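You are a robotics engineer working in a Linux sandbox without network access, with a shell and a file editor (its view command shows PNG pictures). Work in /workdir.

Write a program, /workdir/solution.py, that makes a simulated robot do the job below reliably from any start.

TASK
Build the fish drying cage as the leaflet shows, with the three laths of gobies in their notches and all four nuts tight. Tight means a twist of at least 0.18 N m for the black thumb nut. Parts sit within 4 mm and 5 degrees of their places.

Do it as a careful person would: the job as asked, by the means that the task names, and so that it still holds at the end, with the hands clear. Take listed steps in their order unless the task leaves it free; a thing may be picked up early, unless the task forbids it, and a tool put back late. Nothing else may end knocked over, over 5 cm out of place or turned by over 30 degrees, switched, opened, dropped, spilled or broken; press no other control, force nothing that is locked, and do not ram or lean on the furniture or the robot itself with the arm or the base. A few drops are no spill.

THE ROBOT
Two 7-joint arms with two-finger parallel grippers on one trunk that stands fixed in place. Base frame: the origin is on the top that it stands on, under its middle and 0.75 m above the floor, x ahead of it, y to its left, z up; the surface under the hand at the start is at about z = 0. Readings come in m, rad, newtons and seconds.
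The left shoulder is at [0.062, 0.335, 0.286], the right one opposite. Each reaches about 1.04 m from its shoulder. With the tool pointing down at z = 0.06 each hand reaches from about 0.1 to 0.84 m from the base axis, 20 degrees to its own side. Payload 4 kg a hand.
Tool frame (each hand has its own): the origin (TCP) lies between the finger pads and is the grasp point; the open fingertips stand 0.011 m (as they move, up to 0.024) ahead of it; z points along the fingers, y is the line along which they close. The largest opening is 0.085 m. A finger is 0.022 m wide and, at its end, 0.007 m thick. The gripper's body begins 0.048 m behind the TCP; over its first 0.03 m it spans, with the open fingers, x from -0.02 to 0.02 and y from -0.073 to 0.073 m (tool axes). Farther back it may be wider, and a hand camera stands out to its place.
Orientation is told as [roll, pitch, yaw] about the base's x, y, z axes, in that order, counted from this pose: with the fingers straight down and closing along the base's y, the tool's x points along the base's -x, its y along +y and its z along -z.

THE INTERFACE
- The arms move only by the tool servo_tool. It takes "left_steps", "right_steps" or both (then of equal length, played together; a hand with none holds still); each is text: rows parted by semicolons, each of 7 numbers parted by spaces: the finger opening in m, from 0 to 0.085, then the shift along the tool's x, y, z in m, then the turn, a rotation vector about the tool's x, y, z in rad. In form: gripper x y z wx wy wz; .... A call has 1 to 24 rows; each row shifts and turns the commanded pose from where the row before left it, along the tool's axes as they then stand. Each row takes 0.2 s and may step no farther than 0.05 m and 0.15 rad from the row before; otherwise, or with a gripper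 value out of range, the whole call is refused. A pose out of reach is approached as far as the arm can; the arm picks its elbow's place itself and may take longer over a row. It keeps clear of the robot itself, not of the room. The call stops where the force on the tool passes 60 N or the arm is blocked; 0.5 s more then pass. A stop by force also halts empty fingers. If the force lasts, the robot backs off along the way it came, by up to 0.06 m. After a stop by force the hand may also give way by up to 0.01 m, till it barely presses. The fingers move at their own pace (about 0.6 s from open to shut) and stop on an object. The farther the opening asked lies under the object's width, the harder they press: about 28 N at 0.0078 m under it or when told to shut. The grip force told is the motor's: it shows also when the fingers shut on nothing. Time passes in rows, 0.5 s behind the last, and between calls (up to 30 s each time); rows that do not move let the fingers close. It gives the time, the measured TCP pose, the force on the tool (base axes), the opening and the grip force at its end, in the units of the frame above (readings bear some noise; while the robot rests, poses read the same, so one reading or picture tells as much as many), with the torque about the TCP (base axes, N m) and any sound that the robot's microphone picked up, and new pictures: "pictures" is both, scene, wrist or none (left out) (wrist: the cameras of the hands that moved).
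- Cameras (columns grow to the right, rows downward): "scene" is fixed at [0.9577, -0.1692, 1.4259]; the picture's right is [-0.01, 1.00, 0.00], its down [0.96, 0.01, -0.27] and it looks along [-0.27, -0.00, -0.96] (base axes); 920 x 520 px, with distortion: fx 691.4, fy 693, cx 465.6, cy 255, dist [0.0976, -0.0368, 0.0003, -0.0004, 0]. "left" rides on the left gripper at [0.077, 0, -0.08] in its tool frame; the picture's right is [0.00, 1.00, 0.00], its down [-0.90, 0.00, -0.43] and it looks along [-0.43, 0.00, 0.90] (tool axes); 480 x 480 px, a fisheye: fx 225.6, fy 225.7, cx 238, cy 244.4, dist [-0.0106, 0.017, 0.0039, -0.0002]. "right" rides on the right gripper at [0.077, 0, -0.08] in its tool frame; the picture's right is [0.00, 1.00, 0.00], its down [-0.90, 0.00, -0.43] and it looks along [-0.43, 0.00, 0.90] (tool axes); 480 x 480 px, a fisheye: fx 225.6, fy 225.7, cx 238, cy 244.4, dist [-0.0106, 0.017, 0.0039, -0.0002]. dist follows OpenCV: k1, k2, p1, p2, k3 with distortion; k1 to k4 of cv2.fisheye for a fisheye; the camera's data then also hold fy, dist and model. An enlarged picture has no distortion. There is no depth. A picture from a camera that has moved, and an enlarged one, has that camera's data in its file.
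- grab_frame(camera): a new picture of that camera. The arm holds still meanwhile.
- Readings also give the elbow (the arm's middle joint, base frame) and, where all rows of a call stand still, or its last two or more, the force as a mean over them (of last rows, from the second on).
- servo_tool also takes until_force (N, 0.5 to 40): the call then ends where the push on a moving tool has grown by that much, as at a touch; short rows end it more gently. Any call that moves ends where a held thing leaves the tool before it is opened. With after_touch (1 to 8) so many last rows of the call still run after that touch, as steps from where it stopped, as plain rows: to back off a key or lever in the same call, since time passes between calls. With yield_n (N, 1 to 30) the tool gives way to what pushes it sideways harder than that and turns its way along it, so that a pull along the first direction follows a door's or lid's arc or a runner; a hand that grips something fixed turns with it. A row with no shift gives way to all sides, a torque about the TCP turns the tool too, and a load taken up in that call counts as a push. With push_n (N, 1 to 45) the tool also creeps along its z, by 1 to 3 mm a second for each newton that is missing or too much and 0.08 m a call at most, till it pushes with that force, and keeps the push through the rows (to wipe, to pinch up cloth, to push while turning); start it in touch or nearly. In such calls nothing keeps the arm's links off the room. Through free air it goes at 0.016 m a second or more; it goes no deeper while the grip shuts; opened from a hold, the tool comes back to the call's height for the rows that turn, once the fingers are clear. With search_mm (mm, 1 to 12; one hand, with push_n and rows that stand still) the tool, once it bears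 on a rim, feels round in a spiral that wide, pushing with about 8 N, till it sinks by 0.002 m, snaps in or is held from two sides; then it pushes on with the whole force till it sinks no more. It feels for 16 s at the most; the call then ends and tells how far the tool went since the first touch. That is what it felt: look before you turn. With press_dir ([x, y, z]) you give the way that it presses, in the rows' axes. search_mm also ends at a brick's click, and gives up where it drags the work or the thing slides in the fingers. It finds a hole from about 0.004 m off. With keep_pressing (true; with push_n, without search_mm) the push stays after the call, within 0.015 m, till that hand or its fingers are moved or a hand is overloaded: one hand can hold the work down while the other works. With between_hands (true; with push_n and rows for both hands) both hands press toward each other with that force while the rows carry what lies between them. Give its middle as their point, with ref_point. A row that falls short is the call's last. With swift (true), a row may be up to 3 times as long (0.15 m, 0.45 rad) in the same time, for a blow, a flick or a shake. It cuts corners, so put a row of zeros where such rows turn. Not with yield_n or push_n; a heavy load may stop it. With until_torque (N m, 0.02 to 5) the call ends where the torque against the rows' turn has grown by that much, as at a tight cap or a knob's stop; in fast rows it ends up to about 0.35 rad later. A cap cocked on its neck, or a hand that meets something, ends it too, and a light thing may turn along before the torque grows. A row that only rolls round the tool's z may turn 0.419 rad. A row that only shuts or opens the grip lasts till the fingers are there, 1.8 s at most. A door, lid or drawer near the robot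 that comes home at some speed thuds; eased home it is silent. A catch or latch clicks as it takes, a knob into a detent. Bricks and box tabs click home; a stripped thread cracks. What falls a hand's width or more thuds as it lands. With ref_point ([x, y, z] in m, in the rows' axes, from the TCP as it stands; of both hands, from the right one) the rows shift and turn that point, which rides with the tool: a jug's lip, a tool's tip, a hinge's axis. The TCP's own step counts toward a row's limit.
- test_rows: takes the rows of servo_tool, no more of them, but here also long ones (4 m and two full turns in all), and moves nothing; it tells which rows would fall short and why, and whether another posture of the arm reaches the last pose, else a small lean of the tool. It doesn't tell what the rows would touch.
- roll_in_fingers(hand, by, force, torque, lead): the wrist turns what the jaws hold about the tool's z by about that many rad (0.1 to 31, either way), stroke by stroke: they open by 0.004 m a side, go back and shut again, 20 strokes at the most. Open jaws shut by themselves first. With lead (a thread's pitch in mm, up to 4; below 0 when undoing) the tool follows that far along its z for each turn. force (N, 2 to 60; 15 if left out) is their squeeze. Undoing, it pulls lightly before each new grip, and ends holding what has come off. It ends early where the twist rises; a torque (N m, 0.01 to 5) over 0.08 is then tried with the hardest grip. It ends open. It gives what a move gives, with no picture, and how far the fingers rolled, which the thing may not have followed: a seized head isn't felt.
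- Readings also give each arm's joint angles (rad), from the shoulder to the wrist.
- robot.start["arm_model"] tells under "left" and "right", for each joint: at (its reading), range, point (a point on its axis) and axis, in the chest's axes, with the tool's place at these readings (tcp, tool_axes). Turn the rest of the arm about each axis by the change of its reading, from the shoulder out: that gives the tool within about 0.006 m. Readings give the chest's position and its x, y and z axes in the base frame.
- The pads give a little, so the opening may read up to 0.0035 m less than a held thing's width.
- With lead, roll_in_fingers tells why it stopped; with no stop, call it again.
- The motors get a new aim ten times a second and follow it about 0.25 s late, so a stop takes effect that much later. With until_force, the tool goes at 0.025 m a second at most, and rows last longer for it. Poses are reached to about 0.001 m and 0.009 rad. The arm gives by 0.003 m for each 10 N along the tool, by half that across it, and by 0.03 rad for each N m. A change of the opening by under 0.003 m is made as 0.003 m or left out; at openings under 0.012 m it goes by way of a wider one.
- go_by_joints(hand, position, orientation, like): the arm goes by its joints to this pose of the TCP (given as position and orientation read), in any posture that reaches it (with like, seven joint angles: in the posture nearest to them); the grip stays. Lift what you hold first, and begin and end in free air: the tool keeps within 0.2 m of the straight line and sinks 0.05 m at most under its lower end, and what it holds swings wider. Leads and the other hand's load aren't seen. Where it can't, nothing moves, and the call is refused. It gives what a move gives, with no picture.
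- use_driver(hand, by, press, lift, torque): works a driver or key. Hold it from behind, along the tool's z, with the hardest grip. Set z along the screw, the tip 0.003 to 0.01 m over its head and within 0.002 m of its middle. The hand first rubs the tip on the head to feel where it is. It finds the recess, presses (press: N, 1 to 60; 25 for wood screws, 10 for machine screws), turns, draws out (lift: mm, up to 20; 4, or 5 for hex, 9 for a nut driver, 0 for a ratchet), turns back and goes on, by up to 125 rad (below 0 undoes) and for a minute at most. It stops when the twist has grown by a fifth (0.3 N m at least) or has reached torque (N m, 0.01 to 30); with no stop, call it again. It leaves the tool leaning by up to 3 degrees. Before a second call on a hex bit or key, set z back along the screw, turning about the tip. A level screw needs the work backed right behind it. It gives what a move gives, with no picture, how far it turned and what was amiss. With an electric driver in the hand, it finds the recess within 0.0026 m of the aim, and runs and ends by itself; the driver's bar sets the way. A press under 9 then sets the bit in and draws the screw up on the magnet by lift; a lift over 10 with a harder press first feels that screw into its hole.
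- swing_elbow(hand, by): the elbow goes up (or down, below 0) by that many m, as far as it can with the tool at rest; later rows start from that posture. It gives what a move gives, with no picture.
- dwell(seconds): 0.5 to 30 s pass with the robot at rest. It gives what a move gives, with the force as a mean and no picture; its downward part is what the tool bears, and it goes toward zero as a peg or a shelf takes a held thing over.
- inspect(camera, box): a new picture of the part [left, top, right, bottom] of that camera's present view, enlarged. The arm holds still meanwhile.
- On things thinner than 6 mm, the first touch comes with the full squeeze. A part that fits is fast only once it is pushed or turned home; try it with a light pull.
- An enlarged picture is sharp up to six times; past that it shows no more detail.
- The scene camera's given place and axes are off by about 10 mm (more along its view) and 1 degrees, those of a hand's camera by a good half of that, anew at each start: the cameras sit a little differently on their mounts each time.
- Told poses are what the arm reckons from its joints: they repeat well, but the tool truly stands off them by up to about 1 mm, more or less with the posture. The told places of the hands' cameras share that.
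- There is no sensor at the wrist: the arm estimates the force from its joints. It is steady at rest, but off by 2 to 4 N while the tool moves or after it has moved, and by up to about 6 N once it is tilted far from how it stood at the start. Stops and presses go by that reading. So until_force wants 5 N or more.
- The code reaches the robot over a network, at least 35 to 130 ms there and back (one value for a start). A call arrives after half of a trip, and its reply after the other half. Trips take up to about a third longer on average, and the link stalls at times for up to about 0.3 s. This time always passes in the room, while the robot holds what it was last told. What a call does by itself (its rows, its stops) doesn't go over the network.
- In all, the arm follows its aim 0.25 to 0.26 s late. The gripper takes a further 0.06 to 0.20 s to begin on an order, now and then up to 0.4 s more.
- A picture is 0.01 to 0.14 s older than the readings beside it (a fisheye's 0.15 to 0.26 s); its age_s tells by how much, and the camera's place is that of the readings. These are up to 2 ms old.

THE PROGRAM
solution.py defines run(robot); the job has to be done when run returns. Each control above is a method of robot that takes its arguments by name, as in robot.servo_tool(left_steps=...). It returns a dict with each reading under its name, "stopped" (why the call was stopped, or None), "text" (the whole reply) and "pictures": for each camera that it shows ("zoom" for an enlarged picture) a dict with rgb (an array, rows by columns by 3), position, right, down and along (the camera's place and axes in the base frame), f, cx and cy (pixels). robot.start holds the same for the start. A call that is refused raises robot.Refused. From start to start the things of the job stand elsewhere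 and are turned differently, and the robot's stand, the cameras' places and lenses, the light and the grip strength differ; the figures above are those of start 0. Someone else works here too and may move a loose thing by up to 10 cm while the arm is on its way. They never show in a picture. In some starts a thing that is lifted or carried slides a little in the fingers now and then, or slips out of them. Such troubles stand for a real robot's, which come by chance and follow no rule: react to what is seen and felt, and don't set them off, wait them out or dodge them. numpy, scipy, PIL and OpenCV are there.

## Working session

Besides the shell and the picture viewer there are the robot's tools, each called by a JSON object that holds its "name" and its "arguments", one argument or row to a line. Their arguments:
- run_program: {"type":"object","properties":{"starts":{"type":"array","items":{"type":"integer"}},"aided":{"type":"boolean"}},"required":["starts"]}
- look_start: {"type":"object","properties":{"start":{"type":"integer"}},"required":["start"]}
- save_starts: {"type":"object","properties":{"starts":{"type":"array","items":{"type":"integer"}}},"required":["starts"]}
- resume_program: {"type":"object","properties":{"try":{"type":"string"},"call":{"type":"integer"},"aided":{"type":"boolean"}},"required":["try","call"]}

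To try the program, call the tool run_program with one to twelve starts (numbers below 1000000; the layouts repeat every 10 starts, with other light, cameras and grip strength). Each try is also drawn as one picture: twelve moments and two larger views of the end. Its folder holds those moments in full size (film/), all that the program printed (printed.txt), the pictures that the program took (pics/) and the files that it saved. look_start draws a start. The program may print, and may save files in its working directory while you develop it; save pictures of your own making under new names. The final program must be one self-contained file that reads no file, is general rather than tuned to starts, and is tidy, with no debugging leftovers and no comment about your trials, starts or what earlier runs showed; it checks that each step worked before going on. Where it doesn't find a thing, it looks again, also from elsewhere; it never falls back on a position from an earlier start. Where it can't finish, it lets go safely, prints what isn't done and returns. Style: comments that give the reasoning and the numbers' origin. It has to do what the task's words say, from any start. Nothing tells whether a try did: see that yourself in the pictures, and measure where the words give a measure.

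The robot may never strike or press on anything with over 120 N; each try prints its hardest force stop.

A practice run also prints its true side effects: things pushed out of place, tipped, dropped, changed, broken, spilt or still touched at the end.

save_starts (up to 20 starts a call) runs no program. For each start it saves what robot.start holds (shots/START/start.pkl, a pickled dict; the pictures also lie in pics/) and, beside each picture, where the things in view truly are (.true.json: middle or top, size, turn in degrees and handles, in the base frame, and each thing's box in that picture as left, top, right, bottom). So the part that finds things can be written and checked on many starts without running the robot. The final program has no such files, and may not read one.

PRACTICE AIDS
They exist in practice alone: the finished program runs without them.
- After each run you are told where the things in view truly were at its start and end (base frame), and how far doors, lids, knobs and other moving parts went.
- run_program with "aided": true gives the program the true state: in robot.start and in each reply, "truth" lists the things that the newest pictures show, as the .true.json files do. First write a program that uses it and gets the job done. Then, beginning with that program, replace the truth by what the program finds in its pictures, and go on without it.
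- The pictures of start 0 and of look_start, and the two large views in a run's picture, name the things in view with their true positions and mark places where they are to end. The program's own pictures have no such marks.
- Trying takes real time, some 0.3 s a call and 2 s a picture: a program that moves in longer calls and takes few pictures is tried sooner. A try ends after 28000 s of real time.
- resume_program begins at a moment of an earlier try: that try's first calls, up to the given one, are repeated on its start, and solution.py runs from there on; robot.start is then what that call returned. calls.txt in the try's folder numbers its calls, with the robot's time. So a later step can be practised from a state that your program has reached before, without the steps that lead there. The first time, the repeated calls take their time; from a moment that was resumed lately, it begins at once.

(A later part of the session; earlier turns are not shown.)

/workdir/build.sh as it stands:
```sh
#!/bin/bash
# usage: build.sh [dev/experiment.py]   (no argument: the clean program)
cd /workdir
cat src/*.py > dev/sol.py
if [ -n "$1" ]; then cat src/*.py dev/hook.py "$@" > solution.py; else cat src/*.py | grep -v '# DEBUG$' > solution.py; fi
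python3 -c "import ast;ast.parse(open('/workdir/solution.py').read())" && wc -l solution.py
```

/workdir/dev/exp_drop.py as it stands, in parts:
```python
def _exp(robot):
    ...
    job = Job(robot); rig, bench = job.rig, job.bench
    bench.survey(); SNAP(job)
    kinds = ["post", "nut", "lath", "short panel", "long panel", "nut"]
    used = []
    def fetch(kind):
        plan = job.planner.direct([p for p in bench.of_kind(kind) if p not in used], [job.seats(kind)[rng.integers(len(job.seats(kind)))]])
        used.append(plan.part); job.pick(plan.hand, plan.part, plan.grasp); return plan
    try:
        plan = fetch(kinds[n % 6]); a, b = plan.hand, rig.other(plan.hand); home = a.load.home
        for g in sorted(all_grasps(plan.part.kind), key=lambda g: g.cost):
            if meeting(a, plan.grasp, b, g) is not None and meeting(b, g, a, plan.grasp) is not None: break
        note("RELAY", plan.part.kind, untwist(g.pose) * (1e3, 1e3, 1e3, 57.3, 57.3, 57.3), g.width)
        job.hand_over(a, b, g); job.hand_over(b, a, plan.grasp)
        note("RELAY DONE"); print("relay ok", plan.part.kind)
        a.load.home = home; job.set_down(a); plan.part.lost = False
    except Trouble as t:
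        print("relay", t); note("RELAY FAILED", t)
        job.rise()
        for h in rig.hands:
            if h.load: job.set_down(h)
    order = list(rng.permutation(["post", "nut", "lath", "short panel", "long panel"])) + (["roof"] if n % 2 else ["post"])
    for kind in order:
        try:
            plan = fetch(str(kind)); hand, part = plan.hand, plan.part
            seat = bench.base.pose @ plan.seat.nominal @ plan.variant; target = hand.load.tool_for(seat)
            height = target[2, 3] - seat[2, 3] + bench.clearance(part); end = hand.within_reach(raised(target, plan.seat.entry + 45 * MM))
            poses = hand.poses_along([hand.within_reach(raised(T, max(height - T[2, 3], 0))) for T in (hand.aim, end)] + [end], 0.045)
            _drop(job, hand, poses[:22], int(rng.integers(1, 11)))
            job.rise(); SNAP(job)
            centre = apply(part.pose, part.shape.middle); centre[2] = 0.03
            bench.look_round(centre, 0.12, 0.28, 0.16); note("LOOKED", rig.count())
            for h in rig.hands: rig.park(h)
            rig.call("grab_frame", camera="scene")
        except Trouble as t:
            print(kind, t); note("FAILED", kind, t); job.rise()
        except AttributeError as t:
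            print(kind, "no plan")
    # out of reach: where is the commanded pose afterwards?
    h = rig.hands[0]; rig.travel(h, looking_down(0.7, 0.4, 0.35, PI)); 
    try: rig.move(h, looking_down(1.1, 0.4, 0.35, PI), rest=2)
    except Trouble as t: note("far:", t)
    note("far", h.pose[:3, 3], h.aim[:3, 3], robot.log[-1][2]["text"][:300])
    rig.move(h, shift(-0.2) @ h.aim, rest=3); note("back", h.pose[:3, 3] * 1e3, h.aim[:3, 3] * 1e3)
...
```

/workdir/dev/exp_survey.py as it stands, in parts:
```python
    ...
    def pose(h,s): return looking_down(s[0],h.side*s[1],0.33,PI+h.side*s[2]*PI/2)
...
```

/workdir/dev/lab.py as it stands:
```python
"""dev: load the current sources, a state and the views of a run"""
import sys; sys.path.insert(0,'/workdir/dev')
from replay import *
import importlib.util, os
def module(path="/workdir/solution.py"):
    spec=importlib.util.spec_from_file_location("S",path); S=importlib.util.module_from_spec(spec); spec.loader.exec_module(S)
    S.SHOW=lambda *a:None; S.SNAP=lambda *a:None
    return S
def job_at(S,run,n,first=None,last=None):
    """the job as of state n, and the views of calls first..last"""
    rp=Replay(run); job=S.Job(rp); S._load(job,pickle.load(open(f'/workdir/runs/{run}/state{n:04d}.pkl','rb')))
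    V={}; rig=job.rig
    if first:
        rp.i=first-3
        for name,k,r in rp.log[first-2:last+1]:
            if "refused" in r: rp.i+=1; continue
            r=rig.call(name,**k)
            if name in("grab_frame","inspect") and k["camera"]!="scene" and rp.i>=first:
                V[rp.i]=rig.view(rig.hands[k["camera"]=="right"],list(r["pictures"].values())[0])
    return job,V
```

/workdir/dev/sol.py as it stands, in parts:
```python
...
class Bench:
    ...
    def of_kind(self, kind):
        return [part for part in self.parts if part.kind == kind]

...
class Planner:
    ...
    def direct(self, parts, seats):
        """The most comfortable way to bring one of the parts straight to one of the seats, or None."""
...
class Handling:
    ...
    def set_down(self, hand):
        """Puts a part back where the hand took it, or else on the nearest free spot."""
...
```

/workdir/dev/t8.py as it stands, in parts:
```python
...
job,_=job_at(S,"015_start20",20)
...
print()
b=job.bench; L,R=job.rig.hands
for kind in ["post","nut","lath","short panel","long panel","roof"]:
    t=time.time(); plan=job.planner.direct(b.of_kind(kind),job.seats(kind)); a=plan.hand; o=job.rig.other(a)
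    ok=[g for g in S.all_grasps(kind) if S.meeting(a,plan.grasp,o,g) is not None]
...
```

```bash
cd /workdir && python3 - <<'EOF'
s=open('dev/t8.py').read()
s=s.replace('b=job.bench; L,R','b=job.bench\nfor p in sorted(b.of_kind("post"),key=lambda p:p.pose[1,3])[:2]: p.lost=True\nL,R')
open('dev/t8.py','w').write(s)
EOF
cd dev && time python3 t8.py
```

```text
post 324 0.1; short panel 130 0.1; long panel 100 0.1; lath 120 0.1; roof 24 0.0; nut 296 0.1; 
post right 166 4.2
nut right 22 1.1
lath left 39 2.0
short panel right 74 2.2
long panel right 75 2.2
roof right 5 0.4
post [577.4 380. ] [('left', [-15, 0, 20, 127, 0, 127], 24.0), ('right', [0, 0, 127, -180, 0, 0], 24.0)] 0.2
post [ 453.3 -720. ] [('right', [-15, 0, 20, 127, 0, 127], 24.0), ('left', [0, 0, 127, -180, 0, 0], 24.0)] 0.2
post [614.9 246.2] [('left', [0, -15, 67, -69, -69, -69], 24.0), ('right', [0, 0, 127, -127, 127, 0], 24.0)] 0.3
post [558.7 380. ] [('left', [-15, 0, 67, 127, 0, 127], 24.0), ('right', [0, 0, 127, -180, 0, 0], 24.0)] 0.3
nut [613.2 450. ] [('left', [0, 0, -9, 0, 0, 135], 28.0), ('right', [0, 0, 28, -69, 166, 0], 28.0)] 0.2
nut [ 456.7 -720. ] [('right', [0, 0, -9, 0, 0, 135], 28.0), ('left', [0, 0, 28, -69, 166, 0], 28.0)] 0.2
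nut [ 485.1 -720. ] [('right', [0, 0, -9, 0, 0, 45], 28.0), ('left', [0, 0, 28, -166, 69, 0], 28.0)] 0.2
nut [509.9 450. ] [('left', [0, 0, -9, 0, 0, -45], 28.0), ('right', [0, 0, 28, -69, 166, 0], 28.0)] 0.2
short panel [ 455.7 -720. ] [('right', [-50, 25, 66, 69, 69, -69], 16.0), ('left', [0, 0, 136, 0, 180, 0], 6.0)] 0.5
short panel [ 579.4 -720. ] [('right', [50, 25, 93, 69, 69, -69], 16.0), ('left', [0, 0, 136, 0, 180, 0], 6.0)] 0.7
short panel [526.7 380. ] [('left', [0, 25, 8, 90, 0, 0], 16.0), ('right', [0, 0, 136, 0, 180, 0], 6.0)] 0.2
short panel [479.4 528.1] [('left', [0, -25, 8, 0, 127, 127], 16.0), ('right', [0, 0, 136, 0, 180, 0], 6.0)] 0.2
long panel [587.7 450. ] [('left', [0, 25, 8, 90, 0, 0], 16.0), ('right', [0, 0, 130, 0, 180, 0], 6.0)] 0.2
long panel [594.3 380. ] [('left', [85, 25, 66, 69, -69, 69], 16.0), ('right', [0, 0, 130, -180, 0, 0], 6.0)] 0.8
long panel [512. 380.] [('left', [0, 25, 8, 90, 0, 0], 16.0), ('right', [0, 0, 130, 0, 180, 0], 6.0)] 0.2
long panel [636.8 380. ] [('left', [85, 25, 40, 69, -69, 69], 16.0), ('right', [0, 0, 130, -180, 0, 0], 6.0)] 0.3
lath [ 564.3 -720. ] [('right', [61, 21, 0, 0, 127, -127], 15.0), ('left', [0, 0, 19, 0, 180, 0], 8.0)] 0.6
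lath [ 517.6 -720. ] [('right', [61, 21, 0, 0, 127, -127], 15.0), ('left', [0, 0, 19, 0, 180, 0], 8.0)] 0.2
lath [ 628.1 -720. ] [('right', [61, 21, 0, 0, 127, -127], 15.0), ('left', [0, 0, 19, 0, 180, 0], 8.0)] 0.6
lath [ 466.8 -720. ] [('right', [-61, 21, 0, 0, 127, -127], 15.0), ('left', [0, 0, 19, 0, 180, 0], 8.0)] 1.0
real	0m20.586s
user	0m20.544s
sys	0m0.155s
```

```bash
cd /workdir && python3 - <<'EOF'
s=open('dev/exp_drop.py').read()
a=s.index('    try:\n        plan = fetch(kinds'); b=s.index('    order = '); c=s.index('    for kind in order:'); d=s.index('    # out of reach')
relay="    def relay():\n"+"".join("    "+l+"\n" for l in s[a:b].splitlines())
loop=s[c:d].replace("    for kind in order:\n","    for kind in order:\n        if kind == 'relay':\n            try: relay()\n            except AttributeError: print('relay no plan')\n            continue\n")
s=s[:a]+relay+'    order = (["relay", "post", "post"] if n % 6 == 0 else ["post", "post", "relay"]) + list(rng.permutation(["nut", "lath", "short panel", "long panel"])) + (["roof"] if n % 2 else [])\n'+loop+s[d:]
s=s.replace('''plan = job.planner.direct([p for p in bench.of_kind(kind) if p not in used], [''','''parts = [p for p in bench.of_kind(kind) if p not in used]
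        if kind == "post": parts = sorted(parts, key=lambda p: p.pose[1, 3] * (1 if n % 4 < 2 else -1))[:1]
        plan = job.planner.direct(parts, [''')
s=s.replace("job.set_down(a); plan.part.lost = False","job.set_down(a); plan.part.lost = False; used.remove(plan.part)")
open('dev/exp_drop.py','w').write(s)
EOF
./build.sh dev/exp_drop.py
```

```text
1960 solution.py
```

{"name": "run_program", "arguments": {
  "starts": [40,41,42,43,44,45,46,48,49,50,51,52],
  "aided": true
}}

```text
start 40: the program ran to its end; ended at 266 s after 187 calls; force stops 0; side effects: none; picture: runs/016_start40/film.png
truly, at the start (base frame, m): grooved post middle [0.608, -0.28, 0.076], turned 90.0 degrees; grooved post middle [0.608, -0.21, 0.076], turned 180.0 degrees; grooved post middle [0.608, -0.14, 0.076], turned 90.0 degrees; grooved post middle [0.608, -0.07, 0.076], turned 180.0 degrees; long gauze panel middle [0.423, -0.465, 0.074], turned 90.0 degrees; long gauze panel middle [0.498, -0.465, 0.074], turned 90.0 degrees; short gauze panel middle [0.572, -0.445, 0.075], turned 90.0 degrees; short gauze panel middle [0.647, -0.445, 0.075], turned 90.0 degrees; lath of gobies middle [0.675, 0.11, 0.07], turned 180.0 degrees; lath of gobies middle [0.63, 0.11, 0.07], turned 180.0 degrees; lath of gobies middle [0.585, 0.11, 0.07], turned 180.0 degrees; cage roof middle [0.46, 0.11, 0.025], turned 90.0 degrees; black thumb nut middle [0.67, -0.28, 0.016], turned 90.0 degrees; black thumb nut middle [0.67, -0.21, 0.016], turned 90.0 degrees; black thumb nut middle [0.67, -0.14, 0.016], turned 90.0 degrees; black thumb nut middle [0.67, -0.07, 0.016], turned 90.0 degrees
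truly, at the end (base frame, m): grooved post middle [0.695, -0.317, 0.02], turned 13.0 degrees; grooved post middle [0.662, -0.175, 0.02], turned -92.0 degrees; grooved post middle [0.609, -0.14, 0.076], turned 107.0 degrees; grooved post middle [0.608, -0.07, 0.076], turned 180.0 degrees; long gauze panel middle [0.489, -0.467, 0.073], turned 90.0 degrees; long gauze panel middle [0.503, -0.464, 0.074], turned 90.0 degrees; short gauze panel middle [0.407, -0.324, 0.059], turned -4.0 degrees; short gauze panel middle [0.647, -0.445, 0.075], turned 90.0 degrees; lath of gobies middle [0.675, 0.11, 0.07], turned 180.0 degrees; lath of gobies middle [0.63, 0.11, 0.07], turned 180.0 degrees; lath of gobies middle [0.585, 0.109, 0.07], turned 180.0 degrees; cage roof middle [0.46, 0.11, 0.025], turned 90.0 degrees; black thumb nut middle [0.67, -0.278, 0.016], turned 88.0 degrees; black thumb nut middle [0.669, -0.211, 0.016], turned 92.0 degrees; black thumb nut middle [0.67, -0.14, 0.016], turned 90.0 degrees; black thumb nut middle [0.67, -0.07, 0.016], turned 90.0 degrees
solution.py:1925: UserWarning: Gimbal lock detected. Setting third angle to zero since it is not possible to uniquely determine all angles.
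  job.hand_over(a, b, g); job.hand_over(b, a, plan.grasp)
REFUSED go_by_joints it found no way there; nothing moved
relay go_by_joints was refused: it found no way there; nothing moved
lath the lath slipped out of the right hand
nut the fingers met something on the way to the nut
long panel the fingers did not close on the long panel
real s 469 cpu 30 {'servo_tool': 218, 'go_by_joints': 31, 'grab_frame': 68, 'inspect': 43, 'dwell': 7} calls 188

start 41: the program ran to its end; ended at 421 s after 309 calls; force stops 0; side effects: none; picture: runs/016_start41/film.png
truly, at the start (base frame, m): grooved post middle [0.608, -0.08, 0.076], turned 90.0 degrees; grooved post middle [0.608, -0.01, 0.076], turned 180.0 degrees; grooved post middle [0.608, 0.06, 0.076], turned 90.0 degrees; grooved post middle [0.608, 0.13, 0.076], turned 180.0 degrees; long gauze panel middle [0.424, -0.265, 0.074], turned 90.0 degrees; long gauze panel middle [0.499, -0.265, 0.074], turned 90.0 degrees; short gauze panel middle [0.572, -0.245, 0.075], turned 90.0 degrees; short gauze panel middle [0.647, -0.245, 0.075], turned 90.0 degrees; lath of gobies middle [0.675, 0.31, 0.07], turned 180.0 degrees; lath of gobies middle [0.63, 0.31, 0.07], turned 180.0 degrees; lath of gobies middle [0.585, 0.31, 0.07], turned 180.0 degrees; cage roof middle [0.46, 0.31, 0.025], turned 90.0 degrees; black thumb nut middle [0.67, -0.08, 0.016], turned 90.0 degrees; black thumb nut middle [0.67, -0.01, 0.016], turned 90.0 degrees; black thumb nut middle [0.67, 0.06, 0.016], turned 90.0 degrees; black thumb nut middle [0.67, 0.13, 0.016], turned 90.0 degrees
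truly, at the end (base frame, m): grooved post middle [0.595, -0.133, 0.02], turned 24.0 degrees; grooved post middle [0.626, -0.095, 0.02], turned -172.0 degrees; grooved post middle [0.608, 0.06, 0.076], turned 90.0 degrees; grooved post middle [0.608, 0.13, 0.076], turned 180.0 degrees; long gauze panel middle [0.441, -0.156, 0.063], turned 72.0 degrees; long gauze panel middle [0.488, -0.265, 0.074], turned 90.0 degrees; short gauze panel middle [0.508, -0.339, 0.064], turned 175.0 degrees; short gauze panel middle [0.641, -0.246, 0.074], turned 89.0 degrees; lath of gobies middle [0.675, 0.31, 0.07], turned 180.0 degrees; lath of gobies middle [0.63, 0.31, 0.07], turned 180.0 degrees; lath of gobies middle [0.583, 0.31, 0.07], turned -179.0 degrees; cage roof middle [0.46, 0.31, 0.025], turned 90.0 degrees; black thumb nut middle [0.545, -0.036, 0.036], turned 156.0 degrees; black thumb nut middle [0.67, -0.01, 0.016], turned 90.0 degrees; black thumb nut middle [0.67, 0.06, 0.016], turned 90.0 degrees; black thumb nut middle [0.67, 0.13, 0.016], turned 90.0 degrees
solution.py:1925: UserWarning: Gimbal lock detected. Setting third angle to zero since it is not possible to uniquely determine all angles.
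  job.hand_over(a, b, g); job.hand_over(b, a, plan.grasp)
relay ok nut
roof the roof slipped out of the left hand
real s 682 cpu 34 {'servo_tool': 342, 'go_by_joints': 68, 'grab_frame': 108, 'inspect': 74, 'dwell': 16} calls 310

start 42: the program ran to its end; ended at 369 s after 272 calls; force stops 0; side effects: none; picture: runs/016_start42/film.png
truly, at the start (base frame, m): grooved post middle [0.608, -0.08, 0.076], turned 90.0 degrees; grooved post middle [0.608, -0.01, 0.076], turned 180.0 degrees; grooved post middle [0.608, 0.06, 0.076], turned 90.0 degrees; grooved post middle [0.608, 0.13, 0.076], turned 180.0 degrees; long gauze panel middle [0.424, -0.265, 0.074], turned 90.0 degrees; long gauze panel middle [0.499, -0.265, 0.074], turned 90.0 degrees; short gauze panel middle [0.572, -0.245, 0.075], turned 90.0 degrees; short gauze panel middle [0.647, -0.245, 0.075], turned 90.0 degrees; lath of gobies middle [0.675, 0.31, 0.07], turned 180.0 degrees; lath of gobies middle [0.63, 0.31, 0.07], turned 180.0 degrees; lath of gobies middle [0.585, 0.31, 0.07], turned 180.0 degrees; cage roof middle [0.46, 0.31, 0.025], turned 90.0 degrees; black thumb nut middle [0.67, -0.08, 0.016], turned 90.0 degrees; black thumb nut middle [0.67, -0.01, 0.016], turned 90.0 degrees; black thumb nut middle [0.67, 0.06, 0.016], turned 90.0 degrees; black thumb nut middle [0.67, 0.13, 0.016], turned 90.0 degrees
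truly, at the end (base frame, m): grooved post middle [0.608, -0.08, 0.076], turned 86.0 degrees; grooved post middle [0.608, -0.01, 0.076], turned 180.0 degrees; grooved post middle [0.538, 0.053, 0.044], turned 0.0 degrees; grooved post middle [0.67, 0.085, 0.02], turned 90.0 degrees; long gauze panel middle [0.462, -0.266, 0.084], turned 90.0 degrees; long gauze panel middle [0.503, -0.265, 0.074], turned 90.0 degrees; short gauze panel middle [0.55, -0.103, 0.064], turned -28.0 degrees; short gauze panel middle [0.647, -0.245, 0.075], turned 90.0 degrees; lath of gobies middle [0.675, 0.31, 0.07], turned -180.0 degrees; lath of gobies middle [0.63, 0.31, 0.07], turned -180.0 degrees; lath of gobies middle [0.526, 0.155, 0.055], turned -82.0 degrees; cage roof middle [0.46, 0.31, 0.025], turned 90.0 degrees; black thumb nut middle [0.67, -0.08, 0.016], turned 90.0 degrees; black thumb nut middle [0.67, -0.01, 0.016], turned 90.0 degrees; black thumb nut middle [0.67, 0.058, 0.016], turned 91.0 degrees; black thumb nut middle [0.67, 0.132, 0.016], turned 91.0 degrees
relay ok post
nut the fingers met something on the way to the nut
real s 623 cpu 35 {'servo_tool': 283, 'go_by_joints': 58, 'grab_frame': 96, 'inspect': 69, 'dwell': 12} calls 273

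start 43: the program ran to its end; ended at 299 s after 221 calls; force stops 0; side effects: none; picture: runs/016_start43/film.png
truly, at the start (base frame, m): grooved post middle [0.608, -0.28, 0.076], turned 90.0 degrees; grooved post middle [0.608, -0.21, 0.076], turned 180.0 degrees; grooved post middle [0.608, -0.14, 0.076], turned 90.0 degrees; grooved post middle [0.608, -0.07, 0.076], turned 180.0 degrees; long gauze panel middle [0.423, -0.465, 0.074], turned 90.0 degrees; long gauze panel middle [0.498, -0.465, 0.074], turned 90.0 degrees; short gauze panel middle [0.572, -0.445, 0.075], turned 90.0 degrees; short gauze panel middle [0.647, -0.445, 0.075], turned 90.0 degrees; lath of gobies middle [0.675, 0.11, 0.07], turned 180.0 degrees; lath of gobies middle [0.63, 0.11, 0.07], turned 180.0 degrees; lath of gobies middle [0.585, 0.11, 0.07], turned 180.0 degrees; cage roof middle [0.46, 0.11, 0.025], turned 90.0 degrees; black thumb nut middle [0.67, -0.28, 0.016], turned 90.0 degrees; black thumb nut middle [0.67, -0.21, 0.016], turned 90.0 degrees; black thumb nut middle [0.67, -0.14, 0.016], turned 90.0 degrees; black thumb nut middle [0.67, -0.07, 0.016], turned 90.0 degrees
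truly, at the end (base frame, m): grooved post middle [0.608, -0.28, 0.076], turned 90.0 degrees; grooved post middle [0.608, -0.21, 0.076], turned 180.0 degrees; grooved post middle [0.656, -0.038, 0.028], turned 135.0 degrees; grooved post middle [0.724, -0.12, 0.016], turned 0.0 degrees; long gauze panel middle [0.368, -0.462, 0.025], turned 90.0 degrees; long gauze panel middle [0.499, -0.465, 0.074], turned 90.0 degrees; short gauze panel middle [0.573, -0.443, 0.074], turned 89.0 degrees; short gauze panel middle [0.647, -0.445, 0.075], turned 90.0 degrees; lath of gobies middle [0.675, 0.11, 0.07], turned 180.0 degrees; lath of gobies middle [0.63, 0.11, 0.07], turned 180.0 degrees; lath of gobies middle [0.583, 0.103, 0.074], turned 174.0 degrees; cage roof middle [0.46, 0.11, 0.025], turned 90.0 degrees; black thumb nut middle [0.67, -0.28, 0.016], turned 90.0 degrees; black thumb nut middle [0.67, -0.21, 0.016], turned 90.0 degrees; black thumb nut middle [0.669, -0.142, 0.016], turned 88.0 degrees; black thumb nut middle [0.671, -0.07, 0.016], turned 89.0 degrees
relay the fingers met something on the way to the nut
nut the fingers met something on the way to the nut
roof the right hand does not get where it is sent
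real s 491 cpu 31 {'servo_tool': 235, 'go_by_joints': 12, 'grab_frame': 91, 'inspect': 62, 'dwell': 13} calls 222

start 44: the program ran to its end; ended at 353 s after 253 calls; force stops 0; side effects: none; picture: runs/016_start44/film.png
truly, at the start (base frame, m): grooved post middle [0.608, -0.28, 0.076], turned 90.0 degrees; grooved post middle [0.608, -0.21, 0.076], turned 180.0 degrees; grooved post middle [0.608, -0.14, 0.076], turned 90.0 degrees; grooved post middle [0.608, -0.07, 0.076], turned 180.0 degrees; long gauze panel middle [0.423, -0.465, 0.074], turned 90.0 degrees; long gauze panel middle [0.498, -0.465, 0.074], turned 90.0 degrees; short gauze panel middle [0.572, -0.445, 0.075], turned 90.0 degrees; short gauze panel middle [0.647, -0.445, 0.075], turned 90.0 degrees; lath of gobies middle [0.675, 0.11, 0.07], turned 180.0 degrees; lath of gobies middle [0.63, 0.11, 0.07], turned 180.0 degrees; lath of gobies middle [0.585, 0.11, 0.07], turned 180.0 degrees; cage roof middle [0.46, 0.11, 0.025], turned 90.0 degrees; black thumb nut middle [0.67, -0.28, 0.016], turned 90.0 degrees; black thumb nut middle [0.67, -0.21, 0.016], turned 90.0 degrees; black thumb nut middle [0.67, -0.14, 0.016], turned 90.0 degrees; black thumb nut middle [0.67, -0.07, 0.016], turned 90.0 degrees
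truly, at the end (base frame, m): grooved post middle [0.634, -0.334, 0.02], turned 46.0 degrees; grooved post middle [0.317, 0.035, 0.012], turned 24.0 degrees; grooved post middle [0.608, -0.14, 0.076], turned 90.0 degrees; grooved post middle [0.608, -0.07, 0.076], turned -165.0 degrees; long gauze panel middle [0.422, -0.443, 0.094], turned 94.0 degrees; long gauze panel middle [0.487, -0.465, 0.074], turned 90.0 degrees; short gauze panel middle [0.528, -0.442, 0.085], turned 90.0 degrees; short gauze panel middle [0.648, -0.449, 0.074], turned 91.0 degrees; lath of gobies middle [0.675, 0.11, 0.07], turned 180.0 degrees; lath of gobies middle [0.497, 0.169, 0.038], turned 33.0 degrees; lath of gobies middle [0.585, 0.109, 0.07], turned 180.0 degrees; cage roof middle [0.46, 0.11, 0.025], turned 90.0 degrees; black thumb nut middle [0.67, -0.289, 0.016], turned 89.0 degrees; black thumb nut middle [0.67, -0.21, 0.016], turned 90.0 degrees; black thumb nut middle [0.67, -0.14, 0.016], turned 90.0 degrees; black thumb nut middle [0.67, -0.07, 0.016], turned 90.0 degrees
REFUSED go_by_joints it found no way there; nothing moved
relay go_by_joints was refused: it found no way there; nothing moved
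real s 571 cpu 33 {'servo_tool': 259, 'go_by_joints': 30, 'grab_frame': 98, 'inspect': 64, 'dwell': 14} calls 254

start 45: the program ran to its end; ended at 435 s after 318 calls; force stops 0; side effects: none; picture: runs/016_start45/film.png
truly, at the start (base frame, m): grooved post middle [0.608, -0.28, 0.076], turned 90.0 degrees; grooved post middle [0.608, -0.21, 0.076], turned 180.0 degrees; grooved post middle [0.608, -0.14, 0.076], turned 90.0 degrees; grooved post middle [0.608, -0.07, 0.076], turned 180.0 degrees; long gauze panel middle [0.424, -0.465, 0.074], turned 90.0 degrees; long gauze panel middle [0.499, -0.465, 0.074], turned 90.0 degrees; short gauze panel middle [0.572, -0.445, 0.075], turned 90.0 degrees; short gauze panel middle [0.647, -0.445, 0.075], turned 90.0 degrees; lath of gobies middle [0.675, 0.11, 0.07], turned 180.0 degrees; lath of gobies middle [0.63, 0.11, 0.07], turned 180.0 degrees; lath of gobies middle [0.585, 0.11, 0.07], turned 180.0 degrees; cage roof middle [0.46, 0.11, 0.025], turned 90.0 degrees; black thumb nut middle [0.67, -0.28, 0.016], turned 90.0 degrees; black thumb nut middle [0.67, -0.21, 0.016], turned 90.0 degrees; black thumb nut middle [0.67, -0.14, 0.016], turned 90.0 degrees; black thumb nut middle [0.67, -0.07, 0.016], turned 90.0 degrees
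truly, at the end (base frame, m): grooved post middle [0.405, -0.221, 0.044], turned -156.0 degrees; grooved post middle [0.581, -0.237, 0.076], turned 146.0 degrees; grooved post middle [0.608, -0.14, 0.076], turned 90.0 degrees; grooved post middle [0.608, -0.07, 0.076], turned 180.0 degrees; long gauze panel middle [0.472, -0.455, 0.073], turned 79.0 degrees; long gauze panel middle [0.503, -0.465, 0.074], turned 90.0 degrees; short gauze panel middle [0.573, -0.446, 0.074], turned 90.0 degrees; short gauze panel middle [0.647, -0.445, 0.075], turned 90.0 degrees; lath of gobies middle [0.675, 0.11, 0.07], turned 180.0 degrees; lath of gobies middle [0.607, 0.05, 0.077], turned -176.0 degrees; lath of gobies middle [0.583, 0.112, 0.07], turned -180.0 degrees; cage roof middle [0.46, 0.11, 0.025], turned 90.0 degrees; black thumb nut middle [0.654, -0.239, 0.016], turned -48.0 degrees; black thumb nut middle [0.67, -0.21, 0.016], turned 90.0 degrees; black thumb nut middle [0.67, -0.14, 0.016], turned 90.0 degrees; black thumb nut middle [0.67, -0.07, 0.016], turned 90.0 degrees
relay ok short panel
roof no plan
real s 709 cpu 57 {'servo_tool': 317, 'go_by_joints': 67, 'grab_frame': 108, 'inspect': 76, 'dwell': 12} calls 319

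start 46: the program ran to its end; ended at 171 s after 110 calls; force stops 0; side effects: none; picture: runs/016_start46/film.png
truly, at the start (base frame, m): grooved post middle [0.608, -0.08, 0.076], turned 90.0 degrees; grooved post middle [0.608, -0.01, 0.076], turned 180.0 degrees; grooved post middle [0.608, 0.06, 0.076], turned 90.0 degrees; grooved post middle [0.608, 0.13, 0.076], turned 180.0 degrees; long gauze panel middle [0.424, -0.265, 0.074], turned 90.0 degrees; long gauze panel middle [0.499, -0.265, 0.074], turned 90.0 degrees; short gauze panel middle [0.572, -0.245, 0.075], turned 90.0 degrees; short gauze panel middle [0.647, -0.245, 0.075], turned 90.0 degrees; lath of gobies middle [0.675, 0.31, 0.07], turned 180.0 degrees; lath of gobies middle [0.63, 0.31, 0.07], turned 180.0 degrees; lath of gobies middle [0.585, 0.31, 0.07], turned 180.0 degrees; cage roof middle [0.46, 0.31, 0.025], turned 90.0 degrees; black thumb nut middle [0.67, -0.08, 0.016], turned 90.0 degrees; black thumb nut middle [0.67, -0.01, 0.016], turned 90.0 degrees; black thumb nut middle [0.67, 0.06, 0.016], turned 90.0 degrees; black thumb nut middle [0.67, 0.13, 0.016], turned 90.0 degrees
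truly, at the end (base frame, m): grooved post middle [0.608, -0.08, 0.076], turned 90.0 degrees; grooved post middle [0.608, -0.01, 0.076], turned 180.0 degrees; grooved post middle [0.645, 0.032, 0.02], turned 75.0 degrees; grooved post middle [0.607, 0.13, 0.076], turned 176.0 degrees; long gauze panel middle [0.417, -0.27, 0.075], turned 90.0 degrees; long gauze panel middle [0.499, -0.265, 0.074], turned 90.0 degrees; short gauze panel middle [0.572, -0.245, 0.075], turned 90.0 degrees; short gauze panel middle [0.647, -0.245, 0.075], turned 90.0 degrees; lath of gobies middle [0.675, 0.31, 0.07], turned 180.0 degrees; lath of gobies middle [0.63, 0.31, 0.07], turned 180.0 degrees; lath of gobies middle [0.585, 0.31, 0.07], turned 180.0 degrees; cage roof middle [0.46, 0.31, 0.025], turned 90.0 degrees; black thumb nut middle [0.67, -0.08, 0.016], turned 90.0 degrees; black thumb nut middle [0.669, -0.012, 0.016], turned 90.0 degrees; black thumb nut middle [0.67, 0.06, 0.016], turned 90.0 degrees; black thumb nut middle [0.67, 0.13, 0.016], turned 90.0 degrees
solution.py:1925: UserWarning: Gimbal lock detected. Setting third angle to zero since it is not possible to uniquely determine all angles.
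  job.hand_over(a, b, g); job.hand_over(b, a, plan.grasp)
REFUSED go_by_joints it found no way there; nothing moved
relay go_by_joints was refused: it found no way there; nothing moved
<run_path>.Trouble: the long panel slipped out of the right hand
real s 308 cpu 32 {'servo_tool': 111, 'go_by_joints': 30, 'grab_frame': 45, 'inspect': 27, 'dwell': 5} calls 111

start 48: the program ran to its end; ended at 360 s after 248 calls; force stops 0; side effects: none; picture: runs/016_start48/film.png
truly, at the start (base frame, m): grooved post middle [0.608, -0.28, 0.076], turned 90.0 degrees; grooved post middle [0.608, -0.21, 0.076], turned 180.0 degrees; grooved post middle [0.608, -0.14, 0.076], turned 90.0 degrees; grooved post middle [0.608, -0.07, 0.076], turned 180.0 degrees; long gauze panel middle [0.423, -0.465, 0.074], turned 90.0 degrees; long gauze panel middle [0.498, -0.465, 0.074], turned 90.0 degrees; short gauze panel middle [0.572, -0.445, 0.075], turned 90.0 degrees; short gauze panel middle [0.647, -0.445, 0.075], turned 90.0 degrees; lath of gobies middle [0.675, 0.11, 0.07], turned 180.0 degrees; lath of gobies middle [0.63, 0.11, 0.07], turned 180.0 degrees; lath of gobies middle [0.585, 0.11, 0.07], turned 180.0 degrees; cage roof middle [0.46, 0.11, 0.025], turned 90.0 degrees; black thumb nut middle [0.67, -0.28, 0.016], turned 90.0 degrees; black thumb nut middle [0.67, -0.21, 0.016], turned 90.0 degrees; black thumb nut middle [0.67, -0.14, 0.016], turned 90.0 degrees; black thumb nut middle [0.67, -0.07, 0.016], turned 90.0 degrees
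truly, at the end (base frame, m): grooved post middle [0.547, -0.274, 0.1], turned 98.0 degrees; grooved post middle [0.685, -0.247, 0.02], turned 109.0 degrees; grooved post middle [0.608, -0.14, 0.076], turned 90.0 degrees; grooved post middle [0.608, -0.07, 0.076], turned 180.0 degrees; long gauze panel middle [0.461, -0.412, 0.084], turned 94.0 degrees; long gauze panel middle [0.503, -0.465, 0.074], turned 90.0 degrees; short gauze panel middle [0.575, -0.372, 0.03], turned -8.0 degrees; short gauze panel middle [0.647, -0.445, 0.075], turned 90.0 degrees; lath of gobies middle [0.675, 0.11, 0.07], turned 180.0 degrees; lath of gobies middle [0.63, 0.11, 0.07], turned 180.0 degrees; lath of gobies middle [0.585, 0.11, 0.07], turned 180.0 degrees; cage roof middle [0.46, 0.11, 0.025], turned 90.0 degrees; black thumb nut middle [0.672, -0.288, 0.016], turned 93.0 degrees; black thumb nut middle [0.67, -0.21, 0.016], turned 91.0 degrees; black thumb nut middle [0.677, -0.121, 0.016], turned 77.0 degrees; black thumb nut middle [0.67, -0.07, 0.016], turned 90.0 degrees
relay ok post
nut the nut is not where it was
lath the right hand does not get where it is sent
real s 571 cpu 34 {'servo_tool': 254, 'go_by_joints': 63, 'grab_frame': 87, 'inspect': 65, 'dwell': 10} calls 249

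start 49: the program ran to its end; ended at 422 s after 309 calls; force stops 0; side effects: cage post1 on the floor; picture: runs/016_start49/film.png
truly, at the start (base frame, m): grooved post middle [0.608, -0.28, 0.076], turned 90.0 degrees; grooved post middle [0.608, -0.21, 0.076], turned 180.0 degrees; grooved post middle [0.608, -0.14, 0.076], turned 90.0 degrees; grooved post middle [0.608, -0.07, 0.076], turned 180.0 degrees; long gauze panel middle [0.424, -0.465, 0.074], turned 90.0 degrees; long gauze panel middle [0.499, -0.465, 0.074], turned 90.0 degrees; short gauze panel middle [0.572, -0.445, 0.075], turned 90.0 degrees; short gauze panel middle [0.647, -0.445, 0.075], turned 90.0 degrees; lath of gobies middle [0.675, 0.11, 0.07], turned 180.0 degrees; lath of gobies middle [0.63, 0.11, 0.07], turned 180.0 degrees; lath of gobies middle [0.585, 0.11, 0.07], turned 180.0 degrees; cage roof middle [0.46, 0.11, 0.025], turned 90.0 degrees; black thumb nut middle [0.67, -0.28, 0.016], turned 90.0 degrees; black thumb nut middle [0.67, -0.21, 0.016], turned 90.0 degrees; black thumb nut middle [0.67, -0.14, 0.016], turned 90.0 degrees; black thumb nut middle [0.67, -0.07, 0.016], turned 90.0 degrees
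truly, at the end (base frame, m): grooved post middle [1.285, -0.164, -0.738], turned 119.0 degrees; grooved post middle [0.511, -0.254, 0.044], turned 92.0 degrees; grooved post middle [0.608, -0.14, 0.076], turned 90.0 degrees; grooved post middle [0.608, -0.07, 0.076], turned 180.0 degrees; long gauze panel middle [0.428, -0.467, 0.074], turned 90.0 degrees; long gauze panel middle [0.487, -0.465, 0.074], turned 90.0 degrees; short gauze panel middle [0.486, -0.335, 0.081], turned 81.0 degrees; short gauze panel middle [0.647, -0.445, 0.075], turned 90.0 degrees; lath of gobies middle [0.675, 0.11, 0.07], turned 180.0 degrees; lath of gobies middle [0.63, 0.11, 0.07], turned 180.0 degrees; lath of gobies middle [0.585, 0.106, 0.074], turned -178.0 degrees; cage roof middle [0.471, -0.122, 0.148], turned 90.0 degrees; black thumb nut middle [0.666, -0.28, 0.016], turned 105.0 degrees; black thumb nut middle [0.67, -0.21, 0.016], turned 90.0 degrees; black thumb nut middle [0.67, -0.14, 0.016], turned 90.0 degrees; black thumb nut middle [0.67, -0.07, 0.016], turned 90.0 degrees
relay ok nut
long panel the long panel slipped out of the right hand
real s 666 cpu 35 {'servo_tool': 322, 'go_by_joints': 74, 'grab_frame': 100, 'inspect': 68, 'dwell': 9} calls 310

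start 50: the program ran to its end; ended at 329 s after 228 calls; force stops 0; side effects: cage post3 on the floor; picture: runs/016_start50/film.png
truly, at the start (base frame, m): grooved post middle [0.608, -0.28, 0.076], turned 90.0 degrees; grooved post middle [0.608, -0.21, 0.076], turned 180.0 degrees; grooved post middle [0.608, -0.14, 0.076], turned 90.0 degrees; grooved post middle [0.608, -0.07, 0.076], turned 180.0 degrees; long gauze panel middle [0.423, -0.465, 0.074], turned 90.0 degrees; long gauze panel middle [0.498, -0.465, 0.074], turned 90.0 degrees; short gauze panel middle [0.572, -0.445, 0.075], turned 90.0 degrees; short gauze panel middle [0.647, -0.445, 0.075], turned 90.0 degrees; lath of gobies middle [0.675, 0.11, 0.07], turned 180.0 degrees; lath of gobies middle [0.63, 0.11, 0.07], turned 180.0 degrees; lath of gobies middle [0.585, 0.11, 0.07], turned 180.0 degrees; cage roof middle [0.46, 0.11, 0.025], turned 90.0 degrees; black thumb nut middle [0.67, -0.28, 0.016], turned 90.0 degrees; black thumb nut middle [0.67, -0.21, 0.016], turned 90.0 degrees; black thumb nut middle [0.67, -0.14, 0.016], turned 90.0 degrees; black thumb nut middle [0.67, -0.07, 0.016], turned 90.0 degrees
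truly, at the end (base frame, m): grooved post middle [0.608, -0.28, 0.076], turned 90.0 degrees; grooved post middle [0.608, -0.21, 0.076], turned 180.0 degrees; grooved post middle [1.507, 0.011, -0.738], turned 76.0 degrees; grooved post middle [0.471, 0.009, 0.029], turned -66.0 degrees; long gauze panel middle [0.474, -0.435, 0.068], turned 90.0 degrees; long gauze panel middle [0.503, -0.465, 0.074], turned 90.0 degrees; short gauze panel middle [0.572, -0.444, 0.075], turned 90.0 degrees; short gauze panel middle [0.647, -0.445, 0.075], turned 90.0 degrees; lath of gobies middle [0.675, 0.11, 0.07], turned 180.0 degrees; lath of gobies middle [0.727, -0.148, 0.019], turned -25.0 degrees; lath of gobies middle [0.585, 0.11, 0.07], turned 180.0 degrees; cage roof middle [0.46, 0.11, 0.025], turned 90.0 degrees; black thumb nut middle [0.67, -0.28, 0.016], turned 90.0 degrees; black thumb nut middle [0.67, -0.21, 0.016], turned 90.0 degrees; black thumb nut middle [0.671, -0.141, 0.016], turned 90.0 degrees; black thumb nut middle [0.67, -0.07, 0.016], turned 90.0 degrees
REFUSED go_by_joints it found no way there; nothing moved
relay go_by_joints was refused: it found no way there; nothing moved
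nut the fingers met something on the way to the nut
real s 537 cpu 30 {'servo_tool': 256, 'go_by_joints': 33, 'grab_frame': 97, 'inspect': 62, 'dwell': 12} calls 229

start 51: the program ran to its end; ended at 452 s after 336 calls; force stops 0; side effects: cage post4 on the floor; picture: runs/016_start51/film.png
truly, at the start (base frame, m): grooved post middle [0.608, -0.08, 0.076], turned 90.0 degrees; grooved post middle [0.608, -0.01, 0.076], turned 180.0 degrees; grooved post middle [0.608, 0.06, 0.076], turned 90.0 degrees; grooved post middle [0.608, 0.13, 0.076], turned 180.0 degrees; long gauze panel middle [0.424, -0.265, 0.074], turned 90.0 degrees; long gauze panel middle [0.499, -0.265, 0.074], turned 90.0 degrees; short gauze panel middle [0.572, -0.245, 0.075], turned 90.0 degrees; short gauze panel middle [0.647, -0.245, 0.075], turned 90.0 degrees; lath of gobies middle [0.675, 0.31, 0.07], turned 180.0 degrees; lath of gobies middle [0.63, 0.31, 0.07], turned 180.0 degrees; lath of gobies middle [0.585, 0.31, 0.07], turned 180.0 degrees; cage roof middle [0.46, 0.31, 0.025], turned 90.0 degrees; black thumb nut middle [0.67, -0.08, 0.016], turned 90.0 degrees; black thumb nut middle [0.67, -0.01, 0.016], turned 90.0 degrees; black thumb nut middle [0.67, 0.06, 0.016], turned 90.0 degrees; black thumb nut middle [0.67, 0.13, 0.016], turned 90.0 degrees
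truly, at the end (base frame, m): grooved post middle [0.608, -0.08, 0.076], turned 90.0 degrees; grooved post middle [0.608, -0.01, 0.076], turned -179.0 degrees; grooved post middle [0.608, 0.038, 0.082], turned 103.0 degrees; grooved post middle [1.041, 0.42, -0.738], turned 70.0 degrees; long gauze panel middle [0.471, -0.045, 0.059], turned 93.0 degrees; long gauze panel middle [0.5, -0.265, 0.074], turned 90.0 degrees; short gauze panel middle [0.567, -0.244, 0.075], turned 90.0 degrees; short gauze panel middle [0.647, -0.245, 0.075], turned 90.0 degrees; lath of gobies middle [0.675, 0.31, 0.07], turned -180.0 degrees; lath of gobies middle [0.63, 0.31, 0.07], turned -180.0 degrees; lath of gobies middle [0.561, 0.133, 0.065], turned -150.0 degrees; cage roof middle [0.459, 0.309, 0.025], turned 90.0 degrees; black thumb nut middle [0.67, -0.08, 0.016], turned 90.0 degrees; black thumb nut middle [0.67, -0.01, 0.016], turned 90.0 degrees; black thumb nut middle [0.67, 0.06, 0.016], turned 90.0 degrees; black thumb nut middle [0.537, -0.053, 0.036], turned 60.0 degrees
relay ok short panel
real s 705 cpu 36 {'servo_tool': 338, 'go_by_joints': 66, 'grab_frame': 119, 'inspect': 90, 'dwell': 17} calls 337

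start 52: the program ran to its end; ended at 308 s after 205 calls; force stops 0; side effects: cage post2 on the floor; picture: runs/016_start52/film.png
truly, at the start (base frame, m): grooved post middle [0.608, -0.08, 0.076], turned 90.0 degrees; grooved post middle [0.608, -0.01, 0.076], turned 180.0 degrees; grooved post middle [0.608, 0.06, 0.076], turned 90.0 degrees; grooved post middle [0.608, 0.13, 0.076], turned 180.0 degrees; long gauze panel middle [0.424, -0.265, 0.074], turned 90.0 degrees; long gauze panel middle [0.499, -0.265, 0.074], turned 90.0 degrees; short gauze panel middle [0.572, -0.245, 0.075], turned 90.0 degrees; short gauze panel middle [0.647, -0.245, 0.075], turned 90.0 degrees; lath of gobies middle [0.675, 0.31, 0.07], turned 180.0 degrees; lath of gobies middle [0.63, 0.31, 0.07], turned 180.0 degrees; lath of gobies middle [0.585, 0.31, 0.07], turned 180.0 degrees; cage roof middle [0.46, 0.31, 0.025], turned 90.0 degrees; black thumb nut middle [0.67, -0.08, 0.016], turned 90.0 degrees; black thumb nut middle [0.67, -0.01, 0.016], turned 90.0 degrees; black thumb nut middle [0.67, 0.06, 0.016], turned 90.0 degrees; black thumb nut middle [0.67, 0.13, 0.016], turned 90.0 degrees
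truly, at the end (base frame, m): grooved post middle [0.672, -0.046, 0.02], turned 38.0 degrees; grooved post middle [1.607, -0.159, -0.738], turned 168.0 degrees; grooved post middle [0.608, 0.06, 0.076], turned 90.0 degrees; grooved post middle [0.608, 0.13, 0.076], turned 180.0 degrees; long gauze panel middle [0.412, -0.265, 0.074], turned 90.0 degrees; long gauze panel middle [0.48, -0.293, 0.1], turned 93.0 degrees; short gauze panel middle [0.489, -0.187, 0.029], turned 90.0 degrees; short gauze panel middle [0.647, -0.245, 0.075], turned 90.0 degrees; lath of gobies middle [0.675, 0.31, 0.07], turned 180.0 degrees; lath of gobies middle [0.63, 0.31, 0.07], turned 180.0 degrees; lath of gobies middle [0.583, 0.31, 0.07], turned -180.0 degrees; cage roof middle [0.46, 0.31, 0.025], turned 90.0 degrees; black thumb nut middle [0.669, -0.084, 0.016], turned 100.0 degrees; black thumb nut middle [0.624, 0.004, 0.016], turned 86.0 degrees; black thumb nut middle [0.67, 0.06, 0.016], turned 90.0 degrees; black thumb nut middle [0.67, 0.13, 0.016], turned 90.0 degrees
solution.py:1925: UserWarning: Gimbal lock detected. Setting third angle to zero since it is not possible to uniquely determine all angles.
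  job.hand_over(a, b, g); job.hand_over(b, a, plan.grasp)
REFUSED go_by_joints it found no way there; nothing moved
relay go_by_joints was refused: it found no way there; nothing moved
lath the lath slipped out of the left hand
nut the nut is not where it was
real s 497 cpu 33 {'servo_tool': 235, 'go_by_joints': 32, 'grab_frame': 76, 'inspect': 56, 'dwell': 11} calls 206
```

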